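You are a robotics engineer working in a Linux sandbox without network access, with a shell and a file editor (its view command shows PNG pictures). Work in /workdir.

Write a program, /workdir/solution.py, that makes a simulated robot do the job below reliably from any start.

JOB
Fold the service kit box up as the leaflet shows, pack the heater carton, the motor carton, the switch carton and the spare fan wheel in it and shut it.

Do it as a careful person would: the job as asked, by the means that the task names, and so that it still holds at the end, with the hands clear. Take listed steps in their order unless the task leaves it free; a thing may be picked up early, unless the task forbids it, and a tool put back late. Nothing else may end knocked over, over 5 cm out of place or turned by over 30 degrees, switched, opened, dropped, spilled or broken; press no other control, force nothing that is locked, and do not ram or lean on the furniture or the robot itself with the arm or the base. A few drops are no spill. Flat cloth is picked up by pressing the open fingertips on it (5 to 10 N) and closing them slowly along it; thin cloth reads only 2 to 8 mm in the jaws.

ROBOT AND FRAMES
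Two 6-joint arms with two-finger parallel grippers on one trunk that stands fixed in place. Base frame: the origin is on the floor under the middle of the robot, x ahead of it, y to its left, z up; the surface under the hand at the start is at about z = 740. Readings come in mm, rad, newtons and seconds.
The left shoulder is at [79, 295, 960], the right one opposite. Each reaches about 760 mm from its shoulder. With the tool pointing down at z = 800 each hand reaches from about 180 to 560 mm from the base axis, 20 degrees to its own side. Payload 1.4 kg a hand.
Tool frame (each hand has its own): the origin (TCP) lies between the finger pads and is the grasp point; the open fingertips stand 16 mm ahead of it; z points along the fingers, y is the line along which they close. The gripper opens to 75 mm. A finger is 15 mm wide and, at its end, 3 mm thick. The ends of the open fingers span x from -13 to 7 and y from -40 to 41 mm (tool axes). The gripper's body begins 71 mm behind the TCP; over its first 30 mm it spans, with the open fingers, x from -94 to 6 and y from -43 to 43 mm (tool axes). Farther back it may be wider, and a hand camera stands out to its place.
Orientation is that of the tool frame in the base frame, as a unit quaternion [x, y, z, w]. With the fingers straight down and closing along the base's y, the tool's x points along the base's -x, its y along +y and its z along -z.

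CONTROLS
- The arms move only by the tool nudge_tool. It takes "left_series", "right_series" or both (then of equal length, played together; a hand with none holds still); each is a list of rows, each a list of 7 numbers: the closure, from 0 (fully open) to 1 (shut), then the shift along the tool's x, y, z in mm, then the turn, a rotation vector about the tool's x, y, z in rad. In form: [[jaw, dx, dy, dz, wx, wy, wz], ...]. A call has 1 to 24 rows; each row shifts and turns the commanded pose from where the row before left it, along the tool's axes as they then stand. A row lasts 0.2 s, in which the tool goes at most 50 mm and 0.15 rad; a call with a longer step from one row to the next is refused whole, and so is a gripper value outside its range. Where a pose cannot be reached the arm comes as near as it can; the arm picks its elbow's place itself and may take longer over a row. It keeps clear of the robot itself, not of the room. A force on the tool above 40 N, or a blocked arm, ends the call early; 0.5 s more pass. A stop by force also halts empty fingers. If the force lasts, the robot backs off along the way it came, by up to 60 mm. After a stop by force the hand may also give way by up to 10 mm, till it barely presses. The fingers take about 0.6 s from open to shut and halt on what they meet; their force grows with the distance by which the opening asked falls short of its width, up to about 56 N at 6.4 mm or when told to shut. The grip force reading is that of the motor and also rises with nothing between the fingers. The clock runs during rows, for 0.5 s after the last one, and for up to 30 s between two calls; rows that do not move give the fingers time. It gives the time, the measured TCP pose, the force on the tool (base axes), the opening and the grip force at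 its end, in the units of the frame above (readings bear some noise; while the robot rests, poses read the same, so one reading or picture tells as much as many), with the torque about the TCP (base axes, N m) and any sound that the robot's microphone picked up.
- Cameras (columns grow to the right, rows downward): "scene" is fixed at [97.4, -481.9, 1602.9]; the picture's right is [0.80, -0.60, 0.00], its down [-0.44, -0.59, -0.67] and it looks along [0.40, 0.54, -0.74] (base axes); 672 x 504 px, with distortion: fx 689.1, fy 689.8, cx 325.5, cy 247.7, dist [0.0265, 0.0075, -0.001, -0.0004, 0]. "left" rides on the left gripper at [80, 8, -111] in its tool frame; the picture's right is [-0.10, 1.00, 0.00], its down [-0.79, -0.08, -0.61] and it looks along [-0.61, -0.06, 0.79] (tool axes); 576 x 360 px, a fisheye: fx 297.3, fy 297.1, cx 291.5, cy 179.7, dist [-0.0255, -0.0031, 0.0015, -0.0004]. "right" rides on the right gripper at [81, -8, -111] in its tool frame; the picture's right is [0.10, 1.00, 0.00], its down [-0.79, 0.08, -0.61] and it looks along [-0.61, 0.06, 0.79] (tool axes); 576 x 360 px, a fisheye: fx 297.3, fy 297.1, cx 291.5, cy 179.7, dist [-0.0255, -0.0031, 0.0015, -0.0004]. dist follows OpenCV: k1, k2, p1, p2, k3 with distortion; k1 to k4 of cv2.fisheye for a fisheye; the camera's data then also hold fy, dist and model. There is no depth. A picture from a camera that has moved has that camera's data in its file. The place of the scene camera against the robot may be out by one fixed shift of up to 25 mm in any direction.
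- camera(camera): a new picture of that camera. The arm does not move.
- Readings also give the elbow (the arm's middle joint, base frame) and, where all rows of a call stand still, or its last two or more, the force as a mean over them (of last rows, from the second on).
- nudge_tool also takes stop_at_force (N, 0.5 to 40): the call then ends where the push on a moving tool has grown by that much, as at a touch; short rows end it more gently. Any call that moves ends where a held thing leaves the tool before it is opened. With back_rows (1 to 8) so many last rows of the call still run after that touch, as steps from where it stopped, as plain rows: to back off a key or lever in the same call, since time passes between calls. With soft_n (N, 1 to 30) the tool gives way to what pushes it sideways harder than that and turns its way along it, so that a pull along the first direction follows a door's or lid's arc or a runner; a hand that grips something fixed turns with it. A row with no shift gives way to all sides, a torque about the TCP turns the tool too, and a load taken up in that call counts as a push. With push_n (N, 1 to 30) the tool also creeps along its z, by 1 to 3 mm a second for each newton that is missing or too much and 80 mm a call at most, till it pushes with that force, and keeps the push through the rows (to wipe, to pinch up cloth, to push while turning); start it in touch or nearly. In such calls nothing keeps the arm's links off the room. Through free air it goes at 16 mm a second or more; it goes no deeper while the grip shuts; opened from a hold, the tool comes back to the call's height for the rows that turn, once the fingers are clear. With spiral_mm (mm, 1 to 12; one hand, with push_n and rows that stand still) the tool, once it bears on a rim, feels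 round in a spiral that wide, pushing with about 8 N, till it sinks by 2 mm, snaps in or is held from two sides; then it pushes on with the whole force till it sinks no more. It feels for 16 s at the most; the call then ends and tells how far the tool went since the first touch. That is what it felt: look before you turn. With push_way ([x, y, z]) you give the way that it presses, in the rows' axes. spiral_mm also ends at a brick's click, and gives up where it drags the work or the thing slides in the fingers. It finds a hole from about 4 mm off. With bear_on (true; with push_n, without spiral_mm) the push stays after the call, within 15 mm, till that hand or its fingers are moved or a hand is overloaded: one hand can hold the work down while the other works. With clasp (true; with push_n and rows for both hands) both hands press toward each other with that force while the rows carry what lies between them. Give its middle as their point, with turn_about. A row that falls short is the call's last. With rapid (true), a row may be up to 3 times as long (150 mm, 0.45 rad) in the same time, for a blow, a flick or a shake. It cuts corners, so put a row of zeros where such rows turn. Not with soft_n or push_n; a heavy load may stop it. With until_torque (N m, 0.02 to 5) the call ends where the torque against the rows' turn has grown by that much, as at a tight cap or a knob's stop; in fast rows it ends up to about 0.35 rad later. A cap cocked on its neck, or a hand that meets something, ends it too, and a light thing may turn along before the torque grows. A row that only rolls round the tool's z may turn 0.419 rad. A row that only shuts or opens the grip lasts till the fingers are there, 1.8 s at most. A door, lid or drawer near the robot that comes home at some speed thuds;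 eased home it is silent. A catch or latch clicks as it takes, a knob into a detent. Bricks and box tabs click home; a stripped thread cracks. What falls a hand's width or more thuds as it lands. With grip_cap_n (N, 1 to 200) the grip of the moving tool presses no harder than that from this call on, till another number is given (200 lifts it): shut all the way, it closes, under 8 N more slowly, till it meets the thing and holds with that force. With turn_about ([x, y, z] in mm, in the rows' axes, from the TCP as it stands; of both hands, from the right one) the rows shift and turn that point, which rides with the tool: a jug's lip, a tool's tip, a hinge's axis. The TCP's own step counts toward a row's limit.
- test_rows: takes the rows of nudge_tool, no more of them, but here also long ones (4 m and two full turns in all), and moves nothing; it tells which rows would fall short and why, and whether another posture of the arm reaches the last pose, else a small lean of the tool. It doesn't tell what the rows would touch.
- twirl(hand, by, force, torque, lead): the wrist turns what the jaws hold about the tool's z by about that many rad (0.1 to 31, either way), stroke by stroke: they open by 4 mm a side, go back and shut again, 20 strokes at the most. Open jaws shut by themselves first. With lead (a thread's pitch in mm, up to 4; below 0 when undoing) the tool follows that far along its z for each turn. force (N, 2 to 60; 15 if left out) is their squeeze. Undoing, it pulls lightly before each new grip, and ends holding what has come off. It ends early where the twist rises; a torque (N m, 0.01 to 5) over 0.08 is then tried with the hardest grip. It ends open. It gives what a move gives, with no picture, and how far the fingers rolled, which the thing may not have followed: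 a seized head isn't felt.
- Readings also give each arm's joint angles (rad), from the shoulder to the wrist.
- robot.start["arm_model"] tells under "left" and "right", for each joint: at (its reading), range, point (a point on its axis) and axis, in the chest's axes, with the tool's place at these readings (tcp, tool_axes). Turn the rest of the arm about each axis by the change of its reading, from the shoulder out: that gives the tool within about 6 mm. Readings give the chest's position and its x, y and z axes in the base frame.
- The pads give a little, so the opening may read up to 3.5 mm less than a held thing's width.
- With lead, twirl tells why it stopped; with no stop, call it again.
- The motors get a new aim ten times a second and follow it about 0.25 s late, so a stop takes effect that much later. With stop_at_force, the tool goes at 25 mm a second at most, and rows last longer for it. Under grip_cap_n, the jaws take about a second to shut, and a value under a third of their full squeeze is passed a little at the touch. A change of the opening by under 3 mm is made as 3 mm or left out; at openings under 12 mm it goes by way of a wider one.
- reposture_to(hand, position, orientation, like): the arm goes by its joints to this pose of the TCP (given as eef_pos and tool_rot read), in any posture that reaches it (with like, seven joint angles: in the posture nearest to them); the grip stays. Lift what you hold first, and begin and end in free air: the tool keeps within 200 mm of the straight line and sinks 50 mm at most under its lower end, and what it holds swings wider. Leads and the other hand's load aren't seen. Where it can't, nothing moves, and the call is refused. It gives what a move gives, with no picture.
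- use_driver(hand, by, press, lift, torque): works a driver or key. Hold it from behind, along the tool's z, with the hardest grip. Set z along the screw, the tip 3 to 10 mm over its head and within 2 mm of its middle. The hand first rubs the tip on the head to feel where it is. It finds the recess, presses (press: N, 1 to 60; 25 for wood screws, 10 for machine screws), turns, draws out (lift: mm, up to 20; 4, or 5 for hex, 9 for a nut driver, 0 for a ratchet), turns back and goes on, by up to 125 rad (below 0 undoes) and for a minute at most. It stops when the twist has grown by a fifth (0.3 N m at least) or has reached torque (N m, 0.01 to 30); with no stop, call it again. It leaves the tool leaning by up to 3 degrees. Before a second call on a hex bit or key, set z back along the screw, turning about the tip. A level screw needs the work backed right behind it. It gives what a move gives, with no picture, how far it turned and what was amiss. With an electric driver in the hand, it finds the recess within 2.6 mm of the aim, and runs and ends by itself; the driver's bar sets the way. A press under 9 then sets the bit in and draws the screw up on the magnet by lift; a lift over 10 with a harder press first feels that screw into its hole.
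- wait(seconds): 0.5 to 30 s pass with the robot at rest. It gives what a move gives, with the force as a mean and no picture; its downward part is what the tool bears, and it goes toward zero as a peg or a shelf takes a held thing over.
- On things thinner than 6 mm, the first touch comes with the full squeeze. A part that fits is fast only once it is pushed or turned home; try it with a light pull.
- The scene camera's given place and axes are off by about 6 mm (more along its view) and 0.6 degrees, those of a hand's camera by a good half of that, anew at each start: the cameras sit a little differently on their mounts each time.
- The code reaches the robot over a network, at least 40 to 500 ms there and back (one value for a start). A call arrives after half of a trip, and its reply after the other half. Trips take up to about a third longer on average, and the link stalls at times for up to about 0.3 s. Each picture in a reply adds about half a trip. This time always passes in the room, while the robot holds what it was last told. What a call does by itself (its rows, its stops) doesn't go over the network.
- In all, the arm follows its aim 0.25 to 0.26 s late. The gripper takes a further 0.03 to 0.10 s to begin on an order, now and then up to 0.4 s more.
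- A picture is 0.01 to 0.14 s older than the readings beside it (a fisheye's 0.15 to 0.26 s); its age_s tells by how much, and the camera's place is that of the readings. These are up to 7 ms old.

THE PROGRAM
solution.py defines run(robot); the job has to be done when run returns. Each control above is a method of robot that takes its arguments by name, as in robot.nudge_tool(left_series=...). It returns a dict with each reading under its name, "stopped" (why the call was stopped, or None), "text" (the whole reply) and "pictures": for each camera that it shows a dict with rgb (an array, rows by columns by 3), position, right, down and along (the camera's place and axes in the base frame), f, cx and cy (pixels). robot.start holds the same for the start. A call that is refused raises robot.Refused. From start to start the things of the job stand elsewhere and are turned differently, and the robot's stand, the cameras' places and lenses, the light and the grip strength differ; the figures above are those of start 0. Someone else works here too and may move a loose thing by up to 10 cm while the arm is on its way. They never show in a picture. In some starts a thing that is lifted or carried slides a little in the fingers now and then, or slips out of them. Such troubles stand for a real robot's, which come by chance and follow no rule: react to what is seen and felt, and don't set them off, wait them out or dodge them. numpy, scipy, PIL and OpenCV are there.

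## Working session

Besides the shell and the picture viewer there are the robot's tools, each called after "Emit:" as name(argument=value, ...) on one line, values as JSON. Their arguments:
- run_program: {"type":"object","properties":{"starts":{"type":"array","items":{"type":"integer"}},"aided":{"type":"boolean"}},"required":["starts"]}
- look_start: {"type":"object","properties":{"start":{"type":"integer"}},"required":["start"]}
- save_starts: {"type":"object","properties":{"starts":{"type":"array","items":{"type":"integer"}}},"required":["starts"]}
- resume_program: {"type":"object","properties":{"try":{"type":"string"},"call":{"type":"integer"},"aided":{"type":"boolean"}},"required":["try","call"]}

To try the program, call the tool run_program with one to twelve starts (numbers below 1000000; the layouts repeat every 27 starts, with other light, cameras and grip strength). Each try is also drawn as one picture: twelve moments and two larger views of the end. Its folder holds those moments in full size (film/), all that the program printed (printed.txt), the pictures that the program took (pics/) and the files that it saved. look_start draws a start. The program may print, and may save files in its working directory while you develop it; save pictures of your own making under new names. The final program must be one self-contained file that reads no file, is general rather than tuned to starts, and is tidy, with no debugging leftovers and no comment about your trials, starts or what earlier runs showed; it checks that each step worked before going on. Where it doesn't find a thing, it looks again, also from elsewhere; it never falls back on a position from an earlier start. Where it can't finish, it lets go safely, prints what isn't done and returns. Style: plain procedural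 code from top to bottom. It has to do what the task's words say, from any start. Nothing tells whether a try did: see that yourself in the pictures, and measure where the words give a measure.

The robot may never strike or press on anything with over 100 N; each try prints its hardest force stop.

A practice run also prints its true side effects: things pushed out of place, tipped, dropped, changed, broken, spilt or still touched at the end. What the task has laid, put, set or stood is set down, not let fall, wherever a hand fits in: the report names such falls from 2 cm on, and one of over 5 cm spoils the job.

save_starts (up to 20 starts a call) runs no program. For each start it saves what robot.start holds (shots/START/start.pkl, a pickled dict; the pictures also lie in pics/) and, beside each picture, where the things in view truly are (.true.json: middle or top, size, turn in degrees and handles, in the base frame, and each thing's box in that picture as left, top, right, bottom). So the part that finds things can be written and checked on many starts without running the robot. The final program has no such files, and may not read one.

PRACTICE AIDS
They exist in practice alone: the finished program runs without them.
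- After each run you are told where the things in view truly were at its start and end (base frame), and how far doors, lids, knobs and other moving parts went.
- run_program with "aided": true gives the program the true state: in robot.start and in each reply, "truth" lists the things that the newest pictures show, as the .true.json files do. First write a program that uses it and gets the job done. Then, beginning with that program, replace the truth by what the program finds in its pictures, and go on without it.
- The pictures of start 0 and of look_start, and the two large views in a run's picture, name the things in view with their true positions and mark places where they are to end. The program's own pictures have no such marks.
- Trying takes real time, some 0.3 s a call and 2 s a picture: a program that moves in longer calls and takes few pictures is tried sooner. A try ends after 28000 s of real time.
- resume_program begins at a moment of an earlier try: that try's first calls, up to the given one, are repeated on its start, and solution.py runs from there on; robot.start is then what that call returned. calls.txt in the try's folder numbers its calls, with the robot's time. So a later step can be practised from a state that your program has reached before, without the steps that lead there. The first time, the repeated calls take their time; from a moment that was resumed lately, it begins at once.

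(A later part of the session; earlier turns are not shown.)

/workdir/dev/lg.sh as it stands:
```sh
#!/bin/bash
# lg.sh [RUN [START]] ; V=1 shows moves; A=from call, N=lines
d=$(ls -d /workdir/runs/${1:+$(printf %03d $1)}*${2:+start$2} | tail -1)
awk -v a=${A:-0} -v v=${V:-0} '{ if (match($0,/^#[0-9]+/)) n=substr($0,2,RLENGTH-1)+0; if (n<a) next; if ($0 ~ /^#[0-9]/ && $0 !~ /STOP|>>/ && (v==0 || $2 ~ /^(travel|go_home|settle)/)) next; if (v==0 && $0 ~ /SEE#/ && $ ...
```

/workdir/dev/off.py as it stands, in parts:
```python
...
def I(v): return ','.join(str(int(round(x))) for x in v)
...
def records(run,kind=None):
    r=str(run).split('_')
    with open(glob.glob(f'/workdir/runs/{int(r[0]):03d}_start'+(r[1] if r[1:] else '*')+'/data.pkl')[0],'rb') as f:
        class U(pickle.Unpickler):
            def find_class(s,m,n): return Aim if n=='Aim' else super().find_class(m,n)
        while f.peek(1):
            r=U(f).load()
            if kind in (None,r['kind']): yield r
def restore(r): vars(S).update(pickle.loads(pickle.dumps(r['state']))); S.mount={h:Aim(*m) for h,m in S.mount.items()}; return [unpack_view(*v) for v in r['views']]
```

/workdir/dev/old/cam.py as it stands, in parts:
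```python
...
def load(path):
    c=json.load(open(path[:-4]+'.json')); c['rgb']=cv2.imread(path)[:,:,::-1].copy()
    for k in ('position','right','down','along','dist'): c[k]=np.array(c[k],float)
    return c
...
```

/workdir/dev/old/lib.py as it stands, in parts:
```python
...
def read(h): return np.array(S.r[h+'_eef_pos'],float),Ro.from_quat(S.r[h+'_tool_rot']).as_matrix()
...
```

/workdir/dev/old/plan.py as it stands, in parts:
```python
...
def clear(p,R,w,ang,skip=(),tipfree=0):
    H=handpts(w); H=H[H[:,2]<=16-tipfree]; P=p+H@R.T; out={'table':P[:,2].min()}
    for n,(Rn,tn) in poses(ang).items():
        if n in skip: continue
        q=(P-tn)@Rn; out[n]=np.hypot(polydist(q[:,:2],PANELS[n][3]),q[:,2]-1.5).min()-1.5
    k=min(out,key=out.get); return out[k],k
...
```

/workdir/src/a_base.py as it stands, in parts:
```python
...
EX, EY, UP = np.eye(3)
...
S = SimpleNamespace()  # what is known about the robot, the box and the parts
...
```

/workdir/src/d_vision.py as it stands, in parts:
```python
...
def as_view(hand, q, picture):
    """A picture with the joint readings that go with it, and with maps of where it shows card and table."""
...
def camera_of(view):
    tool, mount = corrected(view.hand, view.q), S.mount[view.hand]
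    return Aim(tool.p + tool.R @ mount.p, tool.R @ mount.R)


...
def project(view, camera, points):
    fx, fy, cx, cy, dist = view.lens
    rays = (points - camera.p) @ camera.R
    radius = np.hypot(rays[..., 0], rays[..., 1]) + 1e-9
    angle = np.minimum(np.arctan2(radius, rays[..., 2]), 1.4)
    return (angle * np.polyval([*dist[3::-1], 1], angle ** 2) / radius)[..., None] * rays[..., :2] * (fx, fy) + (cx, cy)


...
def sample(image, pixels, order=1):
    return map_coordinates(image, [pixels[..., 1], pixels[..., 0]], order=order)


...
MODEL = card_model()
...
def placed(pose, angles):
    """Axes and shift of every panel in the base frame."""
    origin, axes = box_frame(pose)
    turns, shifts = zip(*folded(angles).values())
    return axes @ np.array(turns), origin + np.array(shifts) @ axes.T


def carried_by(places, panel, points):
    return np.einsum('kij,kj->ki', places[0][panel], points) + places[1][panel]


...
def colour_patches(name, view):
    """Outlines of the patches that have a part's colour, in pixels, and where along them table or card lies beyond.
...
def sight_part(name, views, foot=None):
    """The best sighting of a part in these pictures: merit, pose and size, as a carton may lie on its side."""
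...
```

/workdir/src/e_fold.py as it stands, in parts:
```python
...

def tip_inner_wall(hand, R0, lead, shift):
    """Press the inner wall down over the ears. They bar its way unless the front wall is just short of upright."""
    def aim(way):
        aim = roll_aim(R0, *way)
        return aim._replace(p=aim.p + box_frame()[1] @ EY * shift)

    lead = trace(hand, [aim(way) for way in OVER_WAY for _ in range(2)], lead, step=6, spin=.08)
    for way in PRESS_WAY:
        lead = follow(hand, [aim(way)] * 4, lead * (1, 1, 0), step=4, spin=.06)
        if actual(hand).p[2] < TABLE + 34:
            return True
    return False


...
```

```bash
cd /workdir; V=1 A=530 N=60 W=150 X="review:.*fold_sides|go_home|settle" dev/lg.sh 102 8; echo; V=1 A=480 N=60 W=250 dev/lg.sh 102 25 | tail -22
```

```text
#530 ratchet<raise_inner_wall r:20,-154,-3 e5,-6,-5 F0,1,18 o62 g0
#531 ratchet<raise_inner_wall r:21,-151,-3 e6,-3,-5 F0,0,17 o43 g7
#532 ratchet<raise_inner_wall r:18,-141,16 e3,0,-3 F2,-1,15 o42 g13 | top=4 inner=40
#533 ratchet<raise_inner_wall r:15,-148,17 e0,0,0 F-6,2,-2 o63 g0 | top=0 inner=16
   SEE#535 look<ratchet 387,-32,82 inner=17 err [-1.3, -0, 1.3] FS=69/63
#536 ratchet<raise_inner_wall r:20,-152,-3 e5,-5,-5 F2,1,17 o59 g0
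#537 ratchet<raise_inner_wall r:20,-150,-3 e5,-4,-5 F2,-2,17 o45 g10
#538 ratchet<raise_inner_wall r:17,-141,15 e2,1,-4 F2,0,15 o42 g12 | top=4 inner=58
#539 ratchet<raise_inner_wall r:16,-148,17 e1,0,-1 F-2,2,-2 o62 g0 | top=0 inner=27
   SEE#541 look<ratchet 378,-35,82 inner=34 err [-9, 0.1, 1.5] inner=34/27 BAD
#542 ratchet<raise_inner_wall r:9,-146,80 e2,-2,-2 F-2,1,-2 o62 g0
   SEE#552 review 385,-36,82 inner=20 err [-1.9, -0.6, 0.7] inner=20/27
=== fold the inner try 1 (call 552, step 3)
=== bring the box in front of the robot try 0 (call 552, step 3)
   OPT shift_box<centre_box right 0.23 1 far side -20 z0,34,-94 x0,-94,-34 20
   SEE#556 look<shift_box 385,-35,82 NW=4 FS=63 err [-1.4, -0, 1.3] inner=21/27
#557 shift_box<centre_box r:-102,-20,24 e-1,0,4 F-4,3,1 o54 g0
#558 shift_box<centre_box r:-99,-18,28 e1,2,9 F-1,-1,2 o2 g50 | FS=91
#559 shift_box<centre_box r:-99,-16,29 e1,2,6 F4,-3,2 o2 g50
#560 shift_box<centre_box r:-100,-16,29 e1,2,9 F0,0,2 o2 g50
#561 shift_box<centre_box r:-101,-17,28 e1,3,16 F3,-2,5 o2 g50
#562 shift_box<centre_box r:-88,-18,23 e0,3,11 F1,-1,2 o30 g0 | FS=67
#563 shift_box<centre_box r:-84,-43,75 e3,-1,-6 F0,-1,-1 o30 g0 | FS=63
   SEE#570 review 390,-33,80 FS=67 err [-1.7, -1, 0.3] 
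=== bring the box in front of the robot try 1 (call 570, step 3)
   OPT shift_box<centre_box right 0.23 1 far side -20 z0,34,-94 x0,-94,-34 15
   SEE#574 look<shift_box 391,-33,81 FS=63 err [-0.5, -0.6, 0.8] 
#575 shift_box<centre_box r:-99,-21,21 e1,-1,1 F2,-1,1 o54 g0
#576 shift_box<centre_box r:-100,-19,25 e0,1,5 F-2,2,3 o2 g50 | FS=90
#577 shift_box<centre_box r:-97,-18,24 e-1,0,2 F2,-1,0 o2 g50
#578 shift_box<centre_box r:-97,-19,24 e-1,0,5 F0,1,2 o2 g50
#579 shift_box<centre_box r:-96,-18,24 e-1,1,9 F0,-1,4 o2 g50
#580 shift_box<centre_box r:-87,-20,24 e-2,1,9 F0,0,2 o30 g0 | FS=68
#581 shift_box<centre_box r:-85,-43,75 e2,0,-6 F0,1,-2 o30 g0 | FS=63
   SEE#588 review 391,-34,79 FS=67 err [-2.1, -1.5, 0.1] 
=== bring the box in front of the robot try 2 (call 588, step 3)
   OPT shift_box<centre_box right 0.23 1 far side 20 z0,34,-94 x0,-94,-34 14
   SEE#593 look<shift_box 393,-33,80  err [0.1, -0.6, 0.7] 
#594 shift_box<centre_box r:-101,20,21 e-1,0,2 F-7,5,-1 o54 g0
#595 shift_box<centre_box r:-99,22,24 e0,2,5 F1,-1,0 o2 g50 | FS=90
#596 shift_box<centre_box r:-95,23,26 e-2,0,3 F-6,5,1 o2 g50
#597 shift_box<centre_box r:-94,23,24 e-1,0,5 F-3,2,2 o2 g50
#598 shift_box<centre_box r:-93,24,24 e-2,1,8 F3,-3,5 o2 g50
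#599 shift_box<centre_box r:-87,20,22 e-2,0,6 F-1,0,1 o30 g0 | FS=68
#600 shift_box<centre_box r:-85,-4,75 e1,-2,-6 F0,1,-1 o30 g0 | FS=63
   SEE#607 review 388,-35,80 FS=67 err [-2, -1.6, 0.6] 
=== bring the box in front of the robot try 3 (call 607, step 3)
   OPT shift_box<centre_box right 0.23 1 far side 20 z0,34,-94 x0,-94,-34 14
   SEE#612 look<shift_box 390,-34,80 FS=63 err [-0.3, -0.3, 1.1] 
#613 shift_box<centre_box r:-100,19,22 e0,-1,2 F0,-1,2 o54 g0
#614 shift_box<centre_box r:-100,21,26 e0,1,7 F-2,1,2 o2 g50 | FS=91
#615 shift_box<centre_box r:-97,25,26 e-1,1,4 F5,-5,0 o2 g50
#616 shift_box<centre_box r:-98,23,26 e-1,0,7 F-1,0,2 o2 g50
#617 shift_box<centre_box r:-97,24,26 e-1,1,12 F-3,0,4 o2 g50
#618 shift_box<centre_box r:-89,22,26 e-4,2,12 F0,1,2 o30 g0 | FS=68
#619 shift_box<centre_box r:-85,-3,75 e2,-1,-5 F-2,1,-1 o30 g0 | FS=63
   SEE#626 review 389,-33,80 FS=67 err [-1.9, -1, 0.7] 
=== bring the box in front of the robot try 4 (call 626, step 3)
   OPT shift_box<centre_box left 0.11 1 far side 20 z0,-34,-94 x0,-94,34 14
   SEE#632 look<shift_box 392,-34,80  err [1.4, -1.9, 0.6] 

#494 roll_front_wall<fold_front_wall l:57,-67,18 e-1,-2,1 F0,0,26 o13 g0
#495 roll_front_wall<fold_front_wall l:57,-67,18 e-1,-2,1 F0,-1,27 o10 g12
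#496 roll_front_wall<fold_front_wall l:57,-67,19 e-1,-2,2 F0,-1,27 o13 g0
#497 roll_front_wall<fold_front_wall l:57,-68,18 e-1,-3,1 F1,0,27 o10 g10
#498 roll_front_wall<fold_front_wall l:57,-68,19 e-1,-3,2 F-1,0,28 o13 g0
#499 roll_front_wall<fold_front_wall l:57,-67,18 e-1,-2,1 F-1,0,27 o10 g10
#500 roll_front_wall<fold_front_wall l:57,-67,18 e-1,-2,1 F-1,0,28 o13 g0
#501 roll_front_wall<fold_front_wall l:57,-67,19 e-1,-2,2 F0,0,28 o10 g10
#502 roll_front_wall<fold_front_wall l:58,-68,19 e0,-3,2 F1,0,26 o13 g0
#503 roll_front_wall<fold_front_wall l:57,-67,20 e-1,-2,3 F-3,0,27 o10 g11
#504 roll_front_wall<fold_front_wall l:58,-67,19 e0,-2,2 F0,0,29 o13 g0 | top=69
#505 roll_front_wall<fold_front_wall l:58,-68,19 e0,-3,2 F0,0,27 o9 g21
#506 roll_front_wall<fold_front_wall l:58,-66,17 e0,-1,0 F1,-1,26 o13 g0 | top=88 inner=92 NS=89 FS=89 >> heard: click, click
#507 roll_front_wall<fold_front_wall l:57,-67,18 e-1,-2,1 F0,-1,27 o10 g9 | inner=90
#508 roll_front_wall<fold_front_wall l:57,-67,18 e-1,-2,1 F0,1,27 o13 g0
#509 roll_front_wall<fold_front_wall l:56,-65,52 e7,0,-48 F-2,1,-1 o30 g0 |  >> left hand out of reach, approached as far as the arm can: row 16 (row 16: joint 4 at its end (1 is at the shoulder); short by 9.0 mm and 0.0 rad)
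   TROUBLE a pose was out of reach
#510 withdraw<back_off l:58,-65,61 e2,-1,-42 F-4,2,0 o50 g0 |  >> left hand out of reach, approached as far as the arm can: row 4 (row 4: joint 4 at its end (1 is at the shoulder); short by 11.0 mm and 0.0 rad)
#511 withdraw<back_off r:4,66,79 e3,-1,-5 F-2,-1,-2
#515 withdraw<back_off l:58,-66,65 e0,0,-45 F-2,1,-1 o70 g0 |  >> left hand out of reach, approached as far as the arm can: row 3 (row 3: joint 4 at its end (1 is at the shoulder); short by 6.0 mm and 0.0 rad)
#516 travel<go_home l:58,-70,76 e-2,181,-129 F-2,1,-1 o70 g0 |  >> left hand out of reach, approached as far as the arm can: row 1 (row 1: joint 4 at its end (1 is at the shoulder); short by 23.0 mm and 0.035 rad)
##### FAILED Trouble('a pose was out of reach')
```

```bash
cd /workdir; cat dev/t_part.py | head -20; python3 - <<'E'
exec(open('/workdir/dev/off.py').read())
ims=[]
for r in records('102_8','part'):
    if r['name']=='heater carton' and r['n']<125:
        views=restore(r); t=r['tparts']['heater carton']
        for v in views:
            if v.hand=='left':
                px=project(v,camera_of(v),np.array([t[:3]+13*UP]))[0]; m,p,s=sight_part('heater carton',[v]); print(r['n'],v.n,I(px),round(float(m),2),p is not None and I(p))
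                im=np.uint8(np.clip(v.image[...,::-1],0,255)).copy(); cv2.circle(im,tuple(int(x) for x in px),30,(0,255,255),1); ims.append(im)
cv2.imwrite('/workdir/v/s.png',np.vstack([np.hstack(ims[i:i+3]) for i in (0,3)]))
E
```

```text
exec(open('/workdir/dev/off.py').read())
import os
for run in map(int,sys.argv[1:]):
    for r in records(run,'part'):
        vs=restore(r); n=r['name']; t=r['tparts'] and r['tparts'][n]; t0=time.time(); out=[]
        for v in vs:
            m,p,s=sight_part(n,[v])
            out.append('-' if p is None else f"{m:.2f}:"+(I(np.r_[p[:3]-t[:3],wrap(p[3]-t[3],180)*(n!=WHEEL)]) if t is not None else I(p))+('S' if s!=PARTS[n].size else ''))
        print(run,r['n'],n[:6],r['where'].split(':')[0],*out,f'{time.time()-t0:.1f}s')
56 6 465,202 0.05 603,540,740,72
56 9 480,79 0.25 598,541,740,81
84 69 467,214 0.04 586,541,740,57
84 72 480,86 0.26 597,541,740,81
102 87 402,203 0.0 False
102 90 404,62 0.4 596,535,740,83
120 105 523,188 0.24 600,539,740,80
120 108 541,77 0.26 599,542,740,83
```

View /workdir/v/s.png

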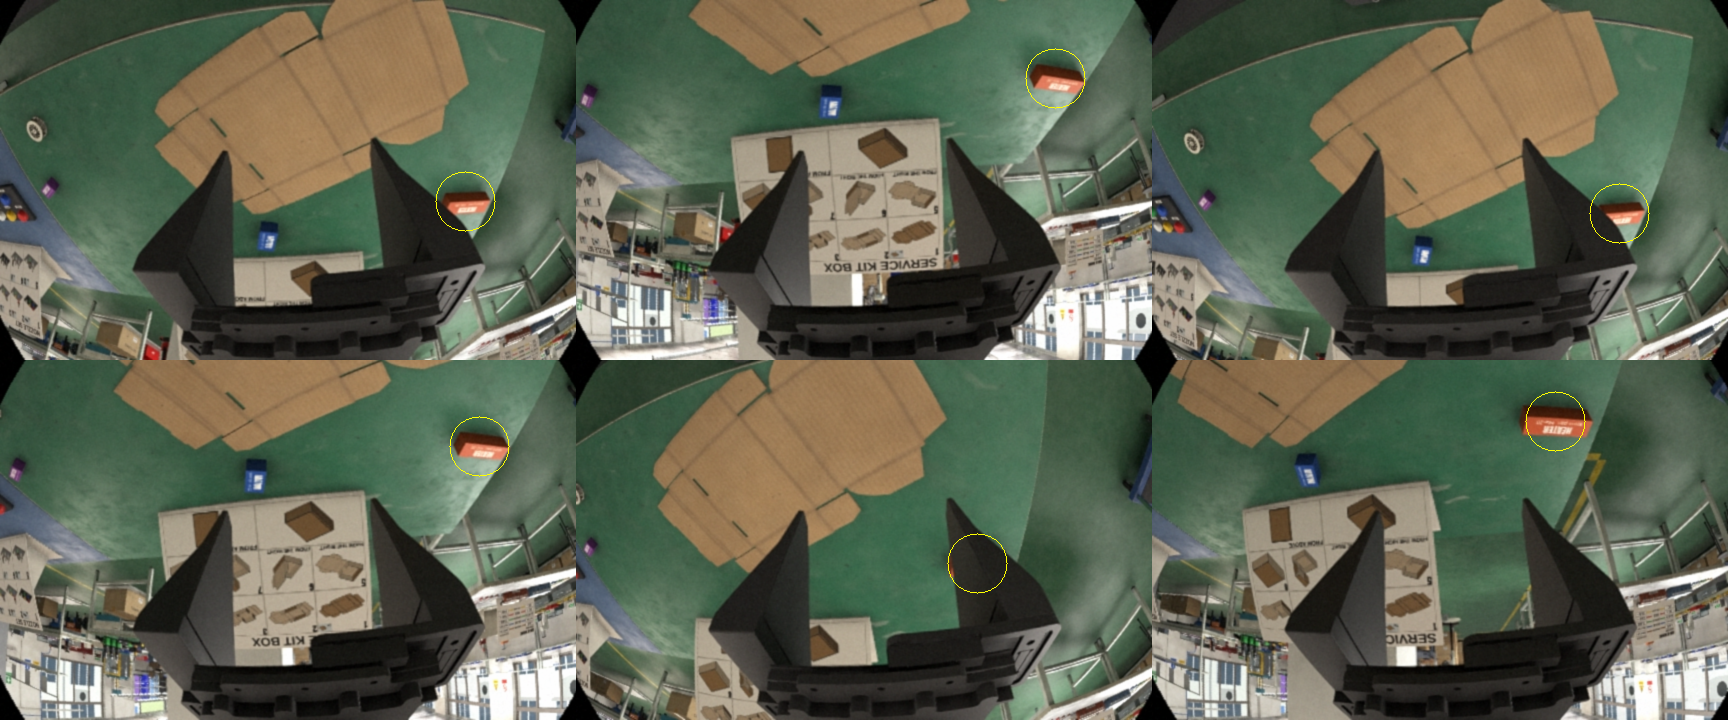

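```bash
cd /workdir; python3 - <<'E'
exec(open('/workdir/dev/off.py').read())
ims=[]
for r in records('102_8','part'):
    if r['name']=='heater carton' and r['n']<125:
        views=restore(r); t=r['tparts']['heater carton']
        for v in views:
            if v.n in (6,9,90,105):
                x,y=project(v,camera_of(v),np.array([t[:3]+13*UP]))[0].astype(int); im=np.uint8(np.clip(v.image[y-35:y+35,x-45:x+45,::-1],0,255)); im=cv2.resize(im,None,fx=4.5,fy=4.5,interpolation=cv2.INTER_NEAREST)
                for px,free in colour_patches('heater carton',v):
                    for p,f in zip(px,free): cv2.circle(im,(int((p[0]-x+45.5)*4.5),int((p[1]-y+35.5)*4.5)),2,(255,255,0) if f else (255,0,255),-1)
                ims.append(im); print(v.n,v.warm[y-8:y+12:2,x+15].round(2),v.yellow[y-8:y+12:2,x+15].round(2))
cv2.imwrite('/workdir/v/s.png',np.hstack(ims))
E
cat > /tmp/t2.py <<'E'
exec(open('/workdir/dev/off.py').read())
_f=fit_part; L=[]
def fit_part(*a):
    m,p=_f(*a); L.append((m,p)); return m,p
for run in sys.argv[1:]:
    for r in records(run,'part'):
        t=r['tparts'] and r['tparts'][r['name']]
        if len(r['views'])<2 or t is None or r['n']>125: continue
        vs=restore(r); L.clear(); sight_part(r['name'],vs)
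        good=[m for m,p in L if np.linalg.norm((p-t)[:2])<25]; bad=[(round(float(m),2),I(p[:2])) for m,p in L if np.linalg.norm((p-t)[:2])>=25 and m>-.3]
        print(run,r['name'][:6],I(t[:2]),'true %.2f'%max(good,default=-9),'false',max(bad,default=''))
E
python3 /tmp/t2.py 102_8 102_25 101_0 97_7 90_5
```

```text
6 [0.59 0.72 0.76 0.85 0.52 0.42 0.48 0.55 0.55 0.41] [0.6  0.58 0.63 0.77 0.29 0.24 0.24 0.26 0.26 0.2 ]
9 [0.43 0.7  0.71 0.7  0.82 0.52 0.4  0.42 0.38 0.48] [0.51 0.62 0.63 0.59 0.61 0.24 0.2  0.21 0.19 0.21]
90 [0.74 0.77 0.91 0.72 0.65 0.48 0.55 0.39 0.2  0.23] [0.69 0.64 0.84 0.44 0.33 0.26 0.32 0.21 0.14 0.15]
105 [0.61 0.71 0.8  0.49 0.35 0.45 0.52 0.49 0.36 0.09] [0.52 0.6  0.6  0.25 0.21 0.22 0.24 0.22 0.2  0.17]
102_8 heater 595,533 true 0.26 false 
102_8 motor  645,146 true 0.76 false (0.27, '628,124')
102_8 switch 486,-317 true 0.85 false 
102_8 spare  346,-253 true 0.88 false (-0.15, '625,555')
102_8 heater 595,533 true 0.29 false 
102_8 heater 595,533 true 0.41 false 
102_8 heater 595,533 true 0.26 false (-0.05, '606,509')
102_25 heater 375,424 true 0.72 false 
102_25 motor  588,377 true 0.79 false 
102_25 switch 598,-239 true 0.76 false 
102_25 spare  324,-225 true 0.89 false (0.26, '554,160')
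101_0 heater 606,406 true 0.61 false 
101_0 motor  700,89 true 0.45 false 
101_0 switch 655,-60 true 0.51 false 
101_0 spare  520,-303 true 0.72 false (0.23, '656,-59')
97_7 heater 443,451 true 0.57 false 
97_7 motor  762,454 true 0.51 false 
97_7 switch 413,-210 true 0.85 false 
97_7 spare  378,-314 true 0.81 false (0.26, '531,201')
90_5 heater 443,274 true 0.70 false (0.11, '437,235')
90_5 motor  693,148 true 0.73 false (0.14, '439,667')
90_5 switch 466,-358 true 0.73 false 
90_5 spare  514,-283 true 0.67 false (0.15, '270,-603')
```

View /workdir/v/s.png

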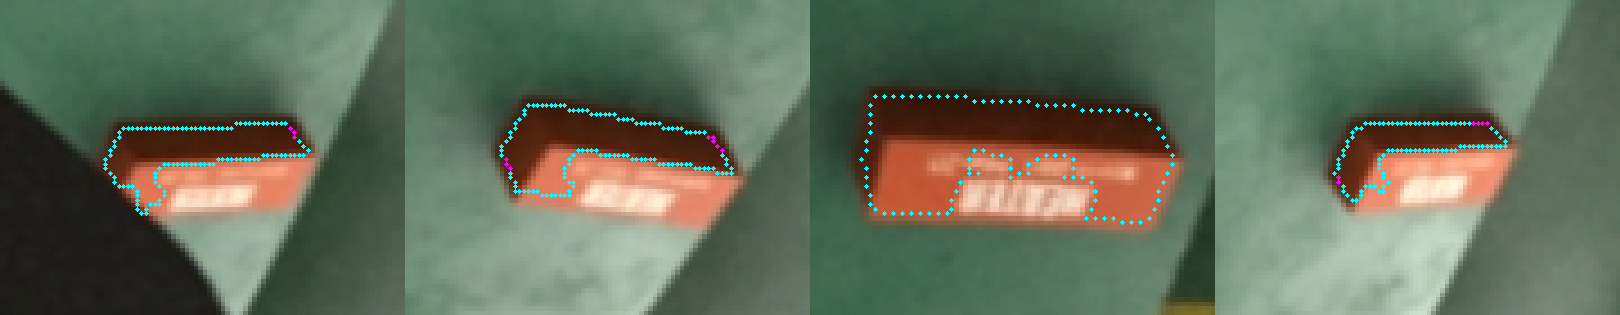

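```bash
cd /workdir; python3 - <<'E'
exec(open('/workdir/dev/off.py').read())
for run in ('102_8','102_25','101_0','97_7','91_5'):
    C=[]
    for i,r in enumerate(records(run,'box')):
        if i%5 or r['n']>740 or r['tpose'] is None: continue
        for v in restore(r):
            pl=placed(r['tpose'],{**S.angles,**r['tangles']}); px=project(v,camera_of(v),carried_by(pl,MODEL.fill_panel,MODEL.fill)); k=sample(v.card,px,0)>.3
            C.append(np.c_[sample(v.warm,px[k],0),sample(v.yellow,px[k],0)])
    C=np.vstack(C); print(run,len(C),'warm',np.percentile(C[:,0],[1,50,99,99.9]).round(2),'yellow',np.percentile(C[:,1],[1,50,99]).round(2),'red',np.percentile(C@[1,-.5],[50,99,99.9]).round(2),np.percentile(C@[1,-.7],[50,99,99.9]).round(2))
R=[]
for k in range(27):
    for c in ('left','right'):
        im=cv2.imread(f'shots/{k}/pics/000_{c}.png')[...,::-1]; v=as_view(c,0,dict(rgb=im,f=0,fy=0,cx=0,cy=0,dist=0)); m=cv2.erode(np.uint8(v.card>.9),np.ones((9,9)))>0
        if m.sum()>3000: R.append(np.percentile((v.warm-v.yellow/2)[m],[50,97]))
print(np.sort(np.array(R),0)[[0,len(R)//2,-2,-1]].round(2))
E
```

```text
102_8 4268 warm [0.15 0.23 0.27 0.28] yellow [0.29 0.34 0.39] red [0.05 0.09 0.11] [-0.01  0.02  0.04]
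102_25 4201 warm [0.14 0.26 0.31 0.33] yellow [0.26 0.38 0.46] red [0.07 0.11 0.12] [-0.01  0.03  0.05]
101_0 5857 warm [0.13 0.22 0.31 0.34] yellow [0.3  0.39 0.54] red [0.03 0.08 0.09] [-0.05 -0.    0.01]
97_7 8391 warm [0.13 0.22 0.3  0.34] yellow [0.27 0.37 0.49] red [0.04 0.09 0.12] [-0.03  0.02  0.05]
91_5 2774 warm [0.14 0.24 0.29 0.31] yellow [0.25 0.32 0.42] red [0.08 0.12 0.13] [0.01 0.05 0.07]
[[-0.    0.01]
 [ 0.06  0.08]
 [ 0.11  0.13]
 [ 0.12  0.13]]
```

```bash
cd /workdir; grep -h "STOP" runs/10[12]*/log.txt runs/097*/log.txt | cut -c1-330 | sort -u | head -8; grep -h "out of reach, app" runs/10[12]*/log.txt | cut -c1-60,100-330 | head -3; ls runs/102_start25; grep -n -m3 -i "row" runs/102_start25/calls.txt | cut -c1-300
```

```text
#448 ratchet:1276<raise_side l:-104,34,20 e-1,-1,-1 F1,0,-1 o43 g0 | FS=16 STOP stopped in row 19 (left hand): the held thing left the tool; the commanded pose is now the measured one
#542 ratchet:1239<raise_lid_panel r:-97,209,16 e-1,-1,-2 F-1,0,0 o34 g2 | FW=61 STOP stopped in row 14 (right hand): the held thing left the tool; the commanded pose is now the measured one
#641 travel:500<go_home r:21,-225,199 e-3,8,-6 F0,0,0 o1 g0 | back=10 NS=54 FBE=64 STOP stopped in row 9 (right hand): the held thing left the tool; the commanded pose is now the measured one
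#642 travel:500<go_home l:-15,11,9 e-11,-35,5 F-1,-2,0 o0 g37 r:23,-231,204 e0,1,-1 F1,0,0 o1 g0 |  STOP stopped in row 5 (left hand): the arm was blocked (hand on something outside); the commanded pose is now the measured one
#643 ratchet:1251<raise_lid_panel r:-33,268,17 e2,1,0 F0,0,0 o33 g0 | flap=22 STOP stopped in row 5 (right hand): the held thing left the tool; the commanded pose is now the measured one
#81 ratchet:1243<raise_side l:-109,-34,28 e2,1,9 F0,1,1 o41 g0 | FS=24 STOP stopped in row 2 (left hand): the held thing left the tool; the commanded pose is now the measured one
#678 push:1302<iron_wing r:144,195,5 e9,-1,16 F0,0,0 o0 g38 ed as far as the arm can: row 7 (row 7: the arm would meet the robot's body; short by 11.0 mm and 0.0 rad)
#699 push:1302<iron_wing r:147,195,6 e10,-1,20 F0,0,0 o0 g43hed as far as the arm can: row 6 (row 6: the arm would meet the robot's body; short by 8.0 mm and 0.0 rad)
#509 roll_front_wall:1511<fold_front_wall l:56,-65,52 e7,0,-of reach, approached as far as the arm can: row 16 (row 16: joint 4 at its end (1 is at the shoulder); short by 9.0 mm and 0.0 rad)
calls.txt
data.pkl
film
film.png
log.txt
pics
printed.txt
solution.py
state_c0.pkl
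state_c130.pkl
state_c148.pkl
state_c182.pkl
state_c207.pkl
state_c256.pkl
state_c282.pkl
state_c308.pkl
state_c335.pkl
state_c362.pkl
state_c389.pkl
state_c416.pkl
state_c438.pkl
state_c460.pkl
state_c65.pkl
state_c89.pkl
66:66 86.9 s test_rows
90:90 120.6 s test_rows
131:131 212.8 s test_rows
```

```bash
cd /workdir; for f in runs/09*/log.txt runs/10*/log.txt; do if grep -q "roll_front_wall.*click" $f; then echo $f; grep -E "^#[0-9]+ roll_front" $f | grep -B8 -m1 click | sed -E 's/roll_front_wall:[0-9]+<[a-z_]*//' | awk '{printf "%s %s %s %s %s", $2,$4,$5,$6, ($8!=""? $8" "$9" "$10:""); print ""}' | tail -9 | tr '\n' ';'; echo; fi; done; V=1 A=474 N=20 W=150 dev/lg.sh 102 25 | sed 's/roll_front_wall/R/g; s/tip_inner_wall/T/; s/<fold_front_wall//'; python3 -c "
import json,glob
for c in ('scene','left'):
    t=json.load(open('/workdir/shots/0/pics/000_%s.true.json'%c)); t=t.get('things',t) if isinstance(t,dict) else t
    for x in t:
        if 'inner' in x['name'] or x['name']=='service kit box': print(x)
    break"
```

```text
runs/095_start5/log.txt
l:57,-116,58 F0,-4,0 o0 g46 front=31 top=12 inner=55;l:59,-92,68 F-4,-4,-1 o0 g45 front=60 top=8 inner=43;l:58,-86,65 F-3,-2,1 o33 g0 front=71 NFE=84 ;l:58,-66,29 F1,-1,7 o8 g55 top=53 inner=124 NS=87;l:58,-66,28 F2,-1,3 o12 g5 top=50 inner=121 ;l:60,-65,24 F0,-1,17 o12 g3 top=53  ;l:61,-67,21 F1,-1,27 o12 g2 top=70 inner=106 ;l:61,-69,21 F1,-1,28 o9 g21 inner=110  ;l:61,-68,19 F3,-1,27 o13 g0 top=87 inner=94 NS=89;
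runs/097_start7/log.txt
l:57,-88,63 F0,-3,2 o34 g0 front=74 NFE=86 ;l:56,-62,27 F5,-5,10 o16 g44 top=42 inner=118 NS=86;l:56,-65,27 F7,-3,4 o12 g4 top=49 inner=122 ;l:58,-65,24 F3,-2,16 o12 g3 top=52  ;l:59,-66,20 F2,-2,26 o12 g3 top=70 inner=104 NS=88;l:59,-67,19 F0,-1,28 o10 g21 inner=109  ;l:59,-67,19 F2,-1,28 o13 g0 top=69  ;l:59,-67,19 F-2,0,28 o9 g27 inner=110  ;l:59,-67,18 F1,0,26 o13 g0 top=87 inner=93 >>;
runs/101_start0/log.txt
l:57,-118,57 F-1,-3,0 o0 g42 front=28 top=12 inner=57;l:61,-91,67 F-1,-4,0 o0 g43 front=62 top=8 inner=44;l:59,-87,64 F3,-2,2 o33 g0 front=72 NS=76 NFE=84;l:54,-68,17 F3,-2,4 o8 g54 top=57 inner=123 NS=88;l:56,-67,23 F3,-2,2 o12 g4 top=53 inner=120 ;l:56,-67,22 F3,-1,17 o12 g3 top=55  ;l:58,-68,19 F2,-1,27 o12 g4 top=69 inner=106 ;l:58,-70,19 F0,1,27 o10 g12 inner=110  ;l:59,-68,19 F-1,-1,27 o13 g1 top=90 inner=90 NS=89;
runs/102_start25/log.txt
l:57,-68,19 F-1,0,28 o13 g0 ;l:57,-67,18 F-1,0,27 o10 g10 ;l:57,-67,18 F-1,0,28 o13 g0 ;l:57,-67,19 F0,0,28 o10 g10 ;l:58,-68,19 F1,0,26 o13 g0 ;l:57,-67,20 F-3,0,27 o10 g11 ;l:58,-67,19 F0,0,29 o13 g0 top=69  ;l:58,-68,19 F0,0,27 o9 g21 ;l:58,-66,17 F1,-1,26 o13 g0 top=88 inner=92 NS=89;
#474 T<R l:58,-61,66 e0,1,-3 F1,-2,1 o41 g0 | front=86 top=7 inner=43 NFE=88 FS=76
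#475 T<R l:58,-61,66 e1,2,-5 F1,-2,0 o41 g0
#476 T<R l:58,-56,66 e1,4,0 F0,-2,2 o44 g0 | front=91 inner=46 NFE=92
#477 T<R l:58,-57,65 e1,5,3 F2,-1,3 o44 g0
#478 T<R l:58,-54,62 e0,6,9 F4,-2,6 o41 g1 | inner=60
#479 T<R l:58,-54,57 e0,8,9 F2,-1,8 o41 g1 | front=89 top=10 inner=69 NFE=89 FFE=89
#480 T<R l:57,-54,52 e-1,9,1 F3,0,6 o41 g1 | inner=82 FS=78
#481 T<R l:56,-54,47 e-3,9,-1 F2,1,11 o38 g2 | inner=93
#482 T<R l:56,-54,41 e-4,9,-4 F1,1,17 o38 g1 | front=91 top=12 inner=102 NS=81 NFE=91 FS=81 FFE=91
#483 T<R l:57,-56,35 e-5,7,-5 F2,1,21 o38 g1 | top=19 inner=107 NS=83 FS=83
#484 T<R l:50,-54,1 e-13,9,-34 F-1,4,12 o35 g6 | top=30 inner=114 NS=85 FS=85
#485 R l:52,-65,6 e-6,-4,-17 F1,-1,-2 o9 g35 | top=58 inner=122 NS=88 FS=88
#486 R l:52,-64,20 e-6,1,-2 F2,-1,1 o13 g2 | top=52 inner=120
#487 R l:54,-64,21 e-4,1,4 F0,0,15 o13 g2 | top=54 inner=118
#488 R l:56,-66,19 e-2,-1,2 F-2,1,26 o13 g3 | top=71 inner=103
#489 R l:57,-68,16 e-1,-3,-1 F4,-1,26 o11 g22 | inner=107
#490 R l:57,-68,18 e-1,-3,1 F1,0,27 o14 g0
#491 R l:57,-67,17 e-1,-2,0 F1,0,27 o11 g16
#492 R l:57,-68,18 e-1,-3,1 F1,0,27 o14 g0
#493 R l:57,-68,18 e-1,-3,1 F-2,1,27 o10 g23 | inner=109
{'name': 'service kit box', 'centre': [467.0, 147.0, 741.0], 'size': [173.0, 138.0, 3.0], 'yaw': 162.0, 'tilt': 0, 'foot_top_z': [740.0, 743.0], 'box': [212, 237, 338, 325]}
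```

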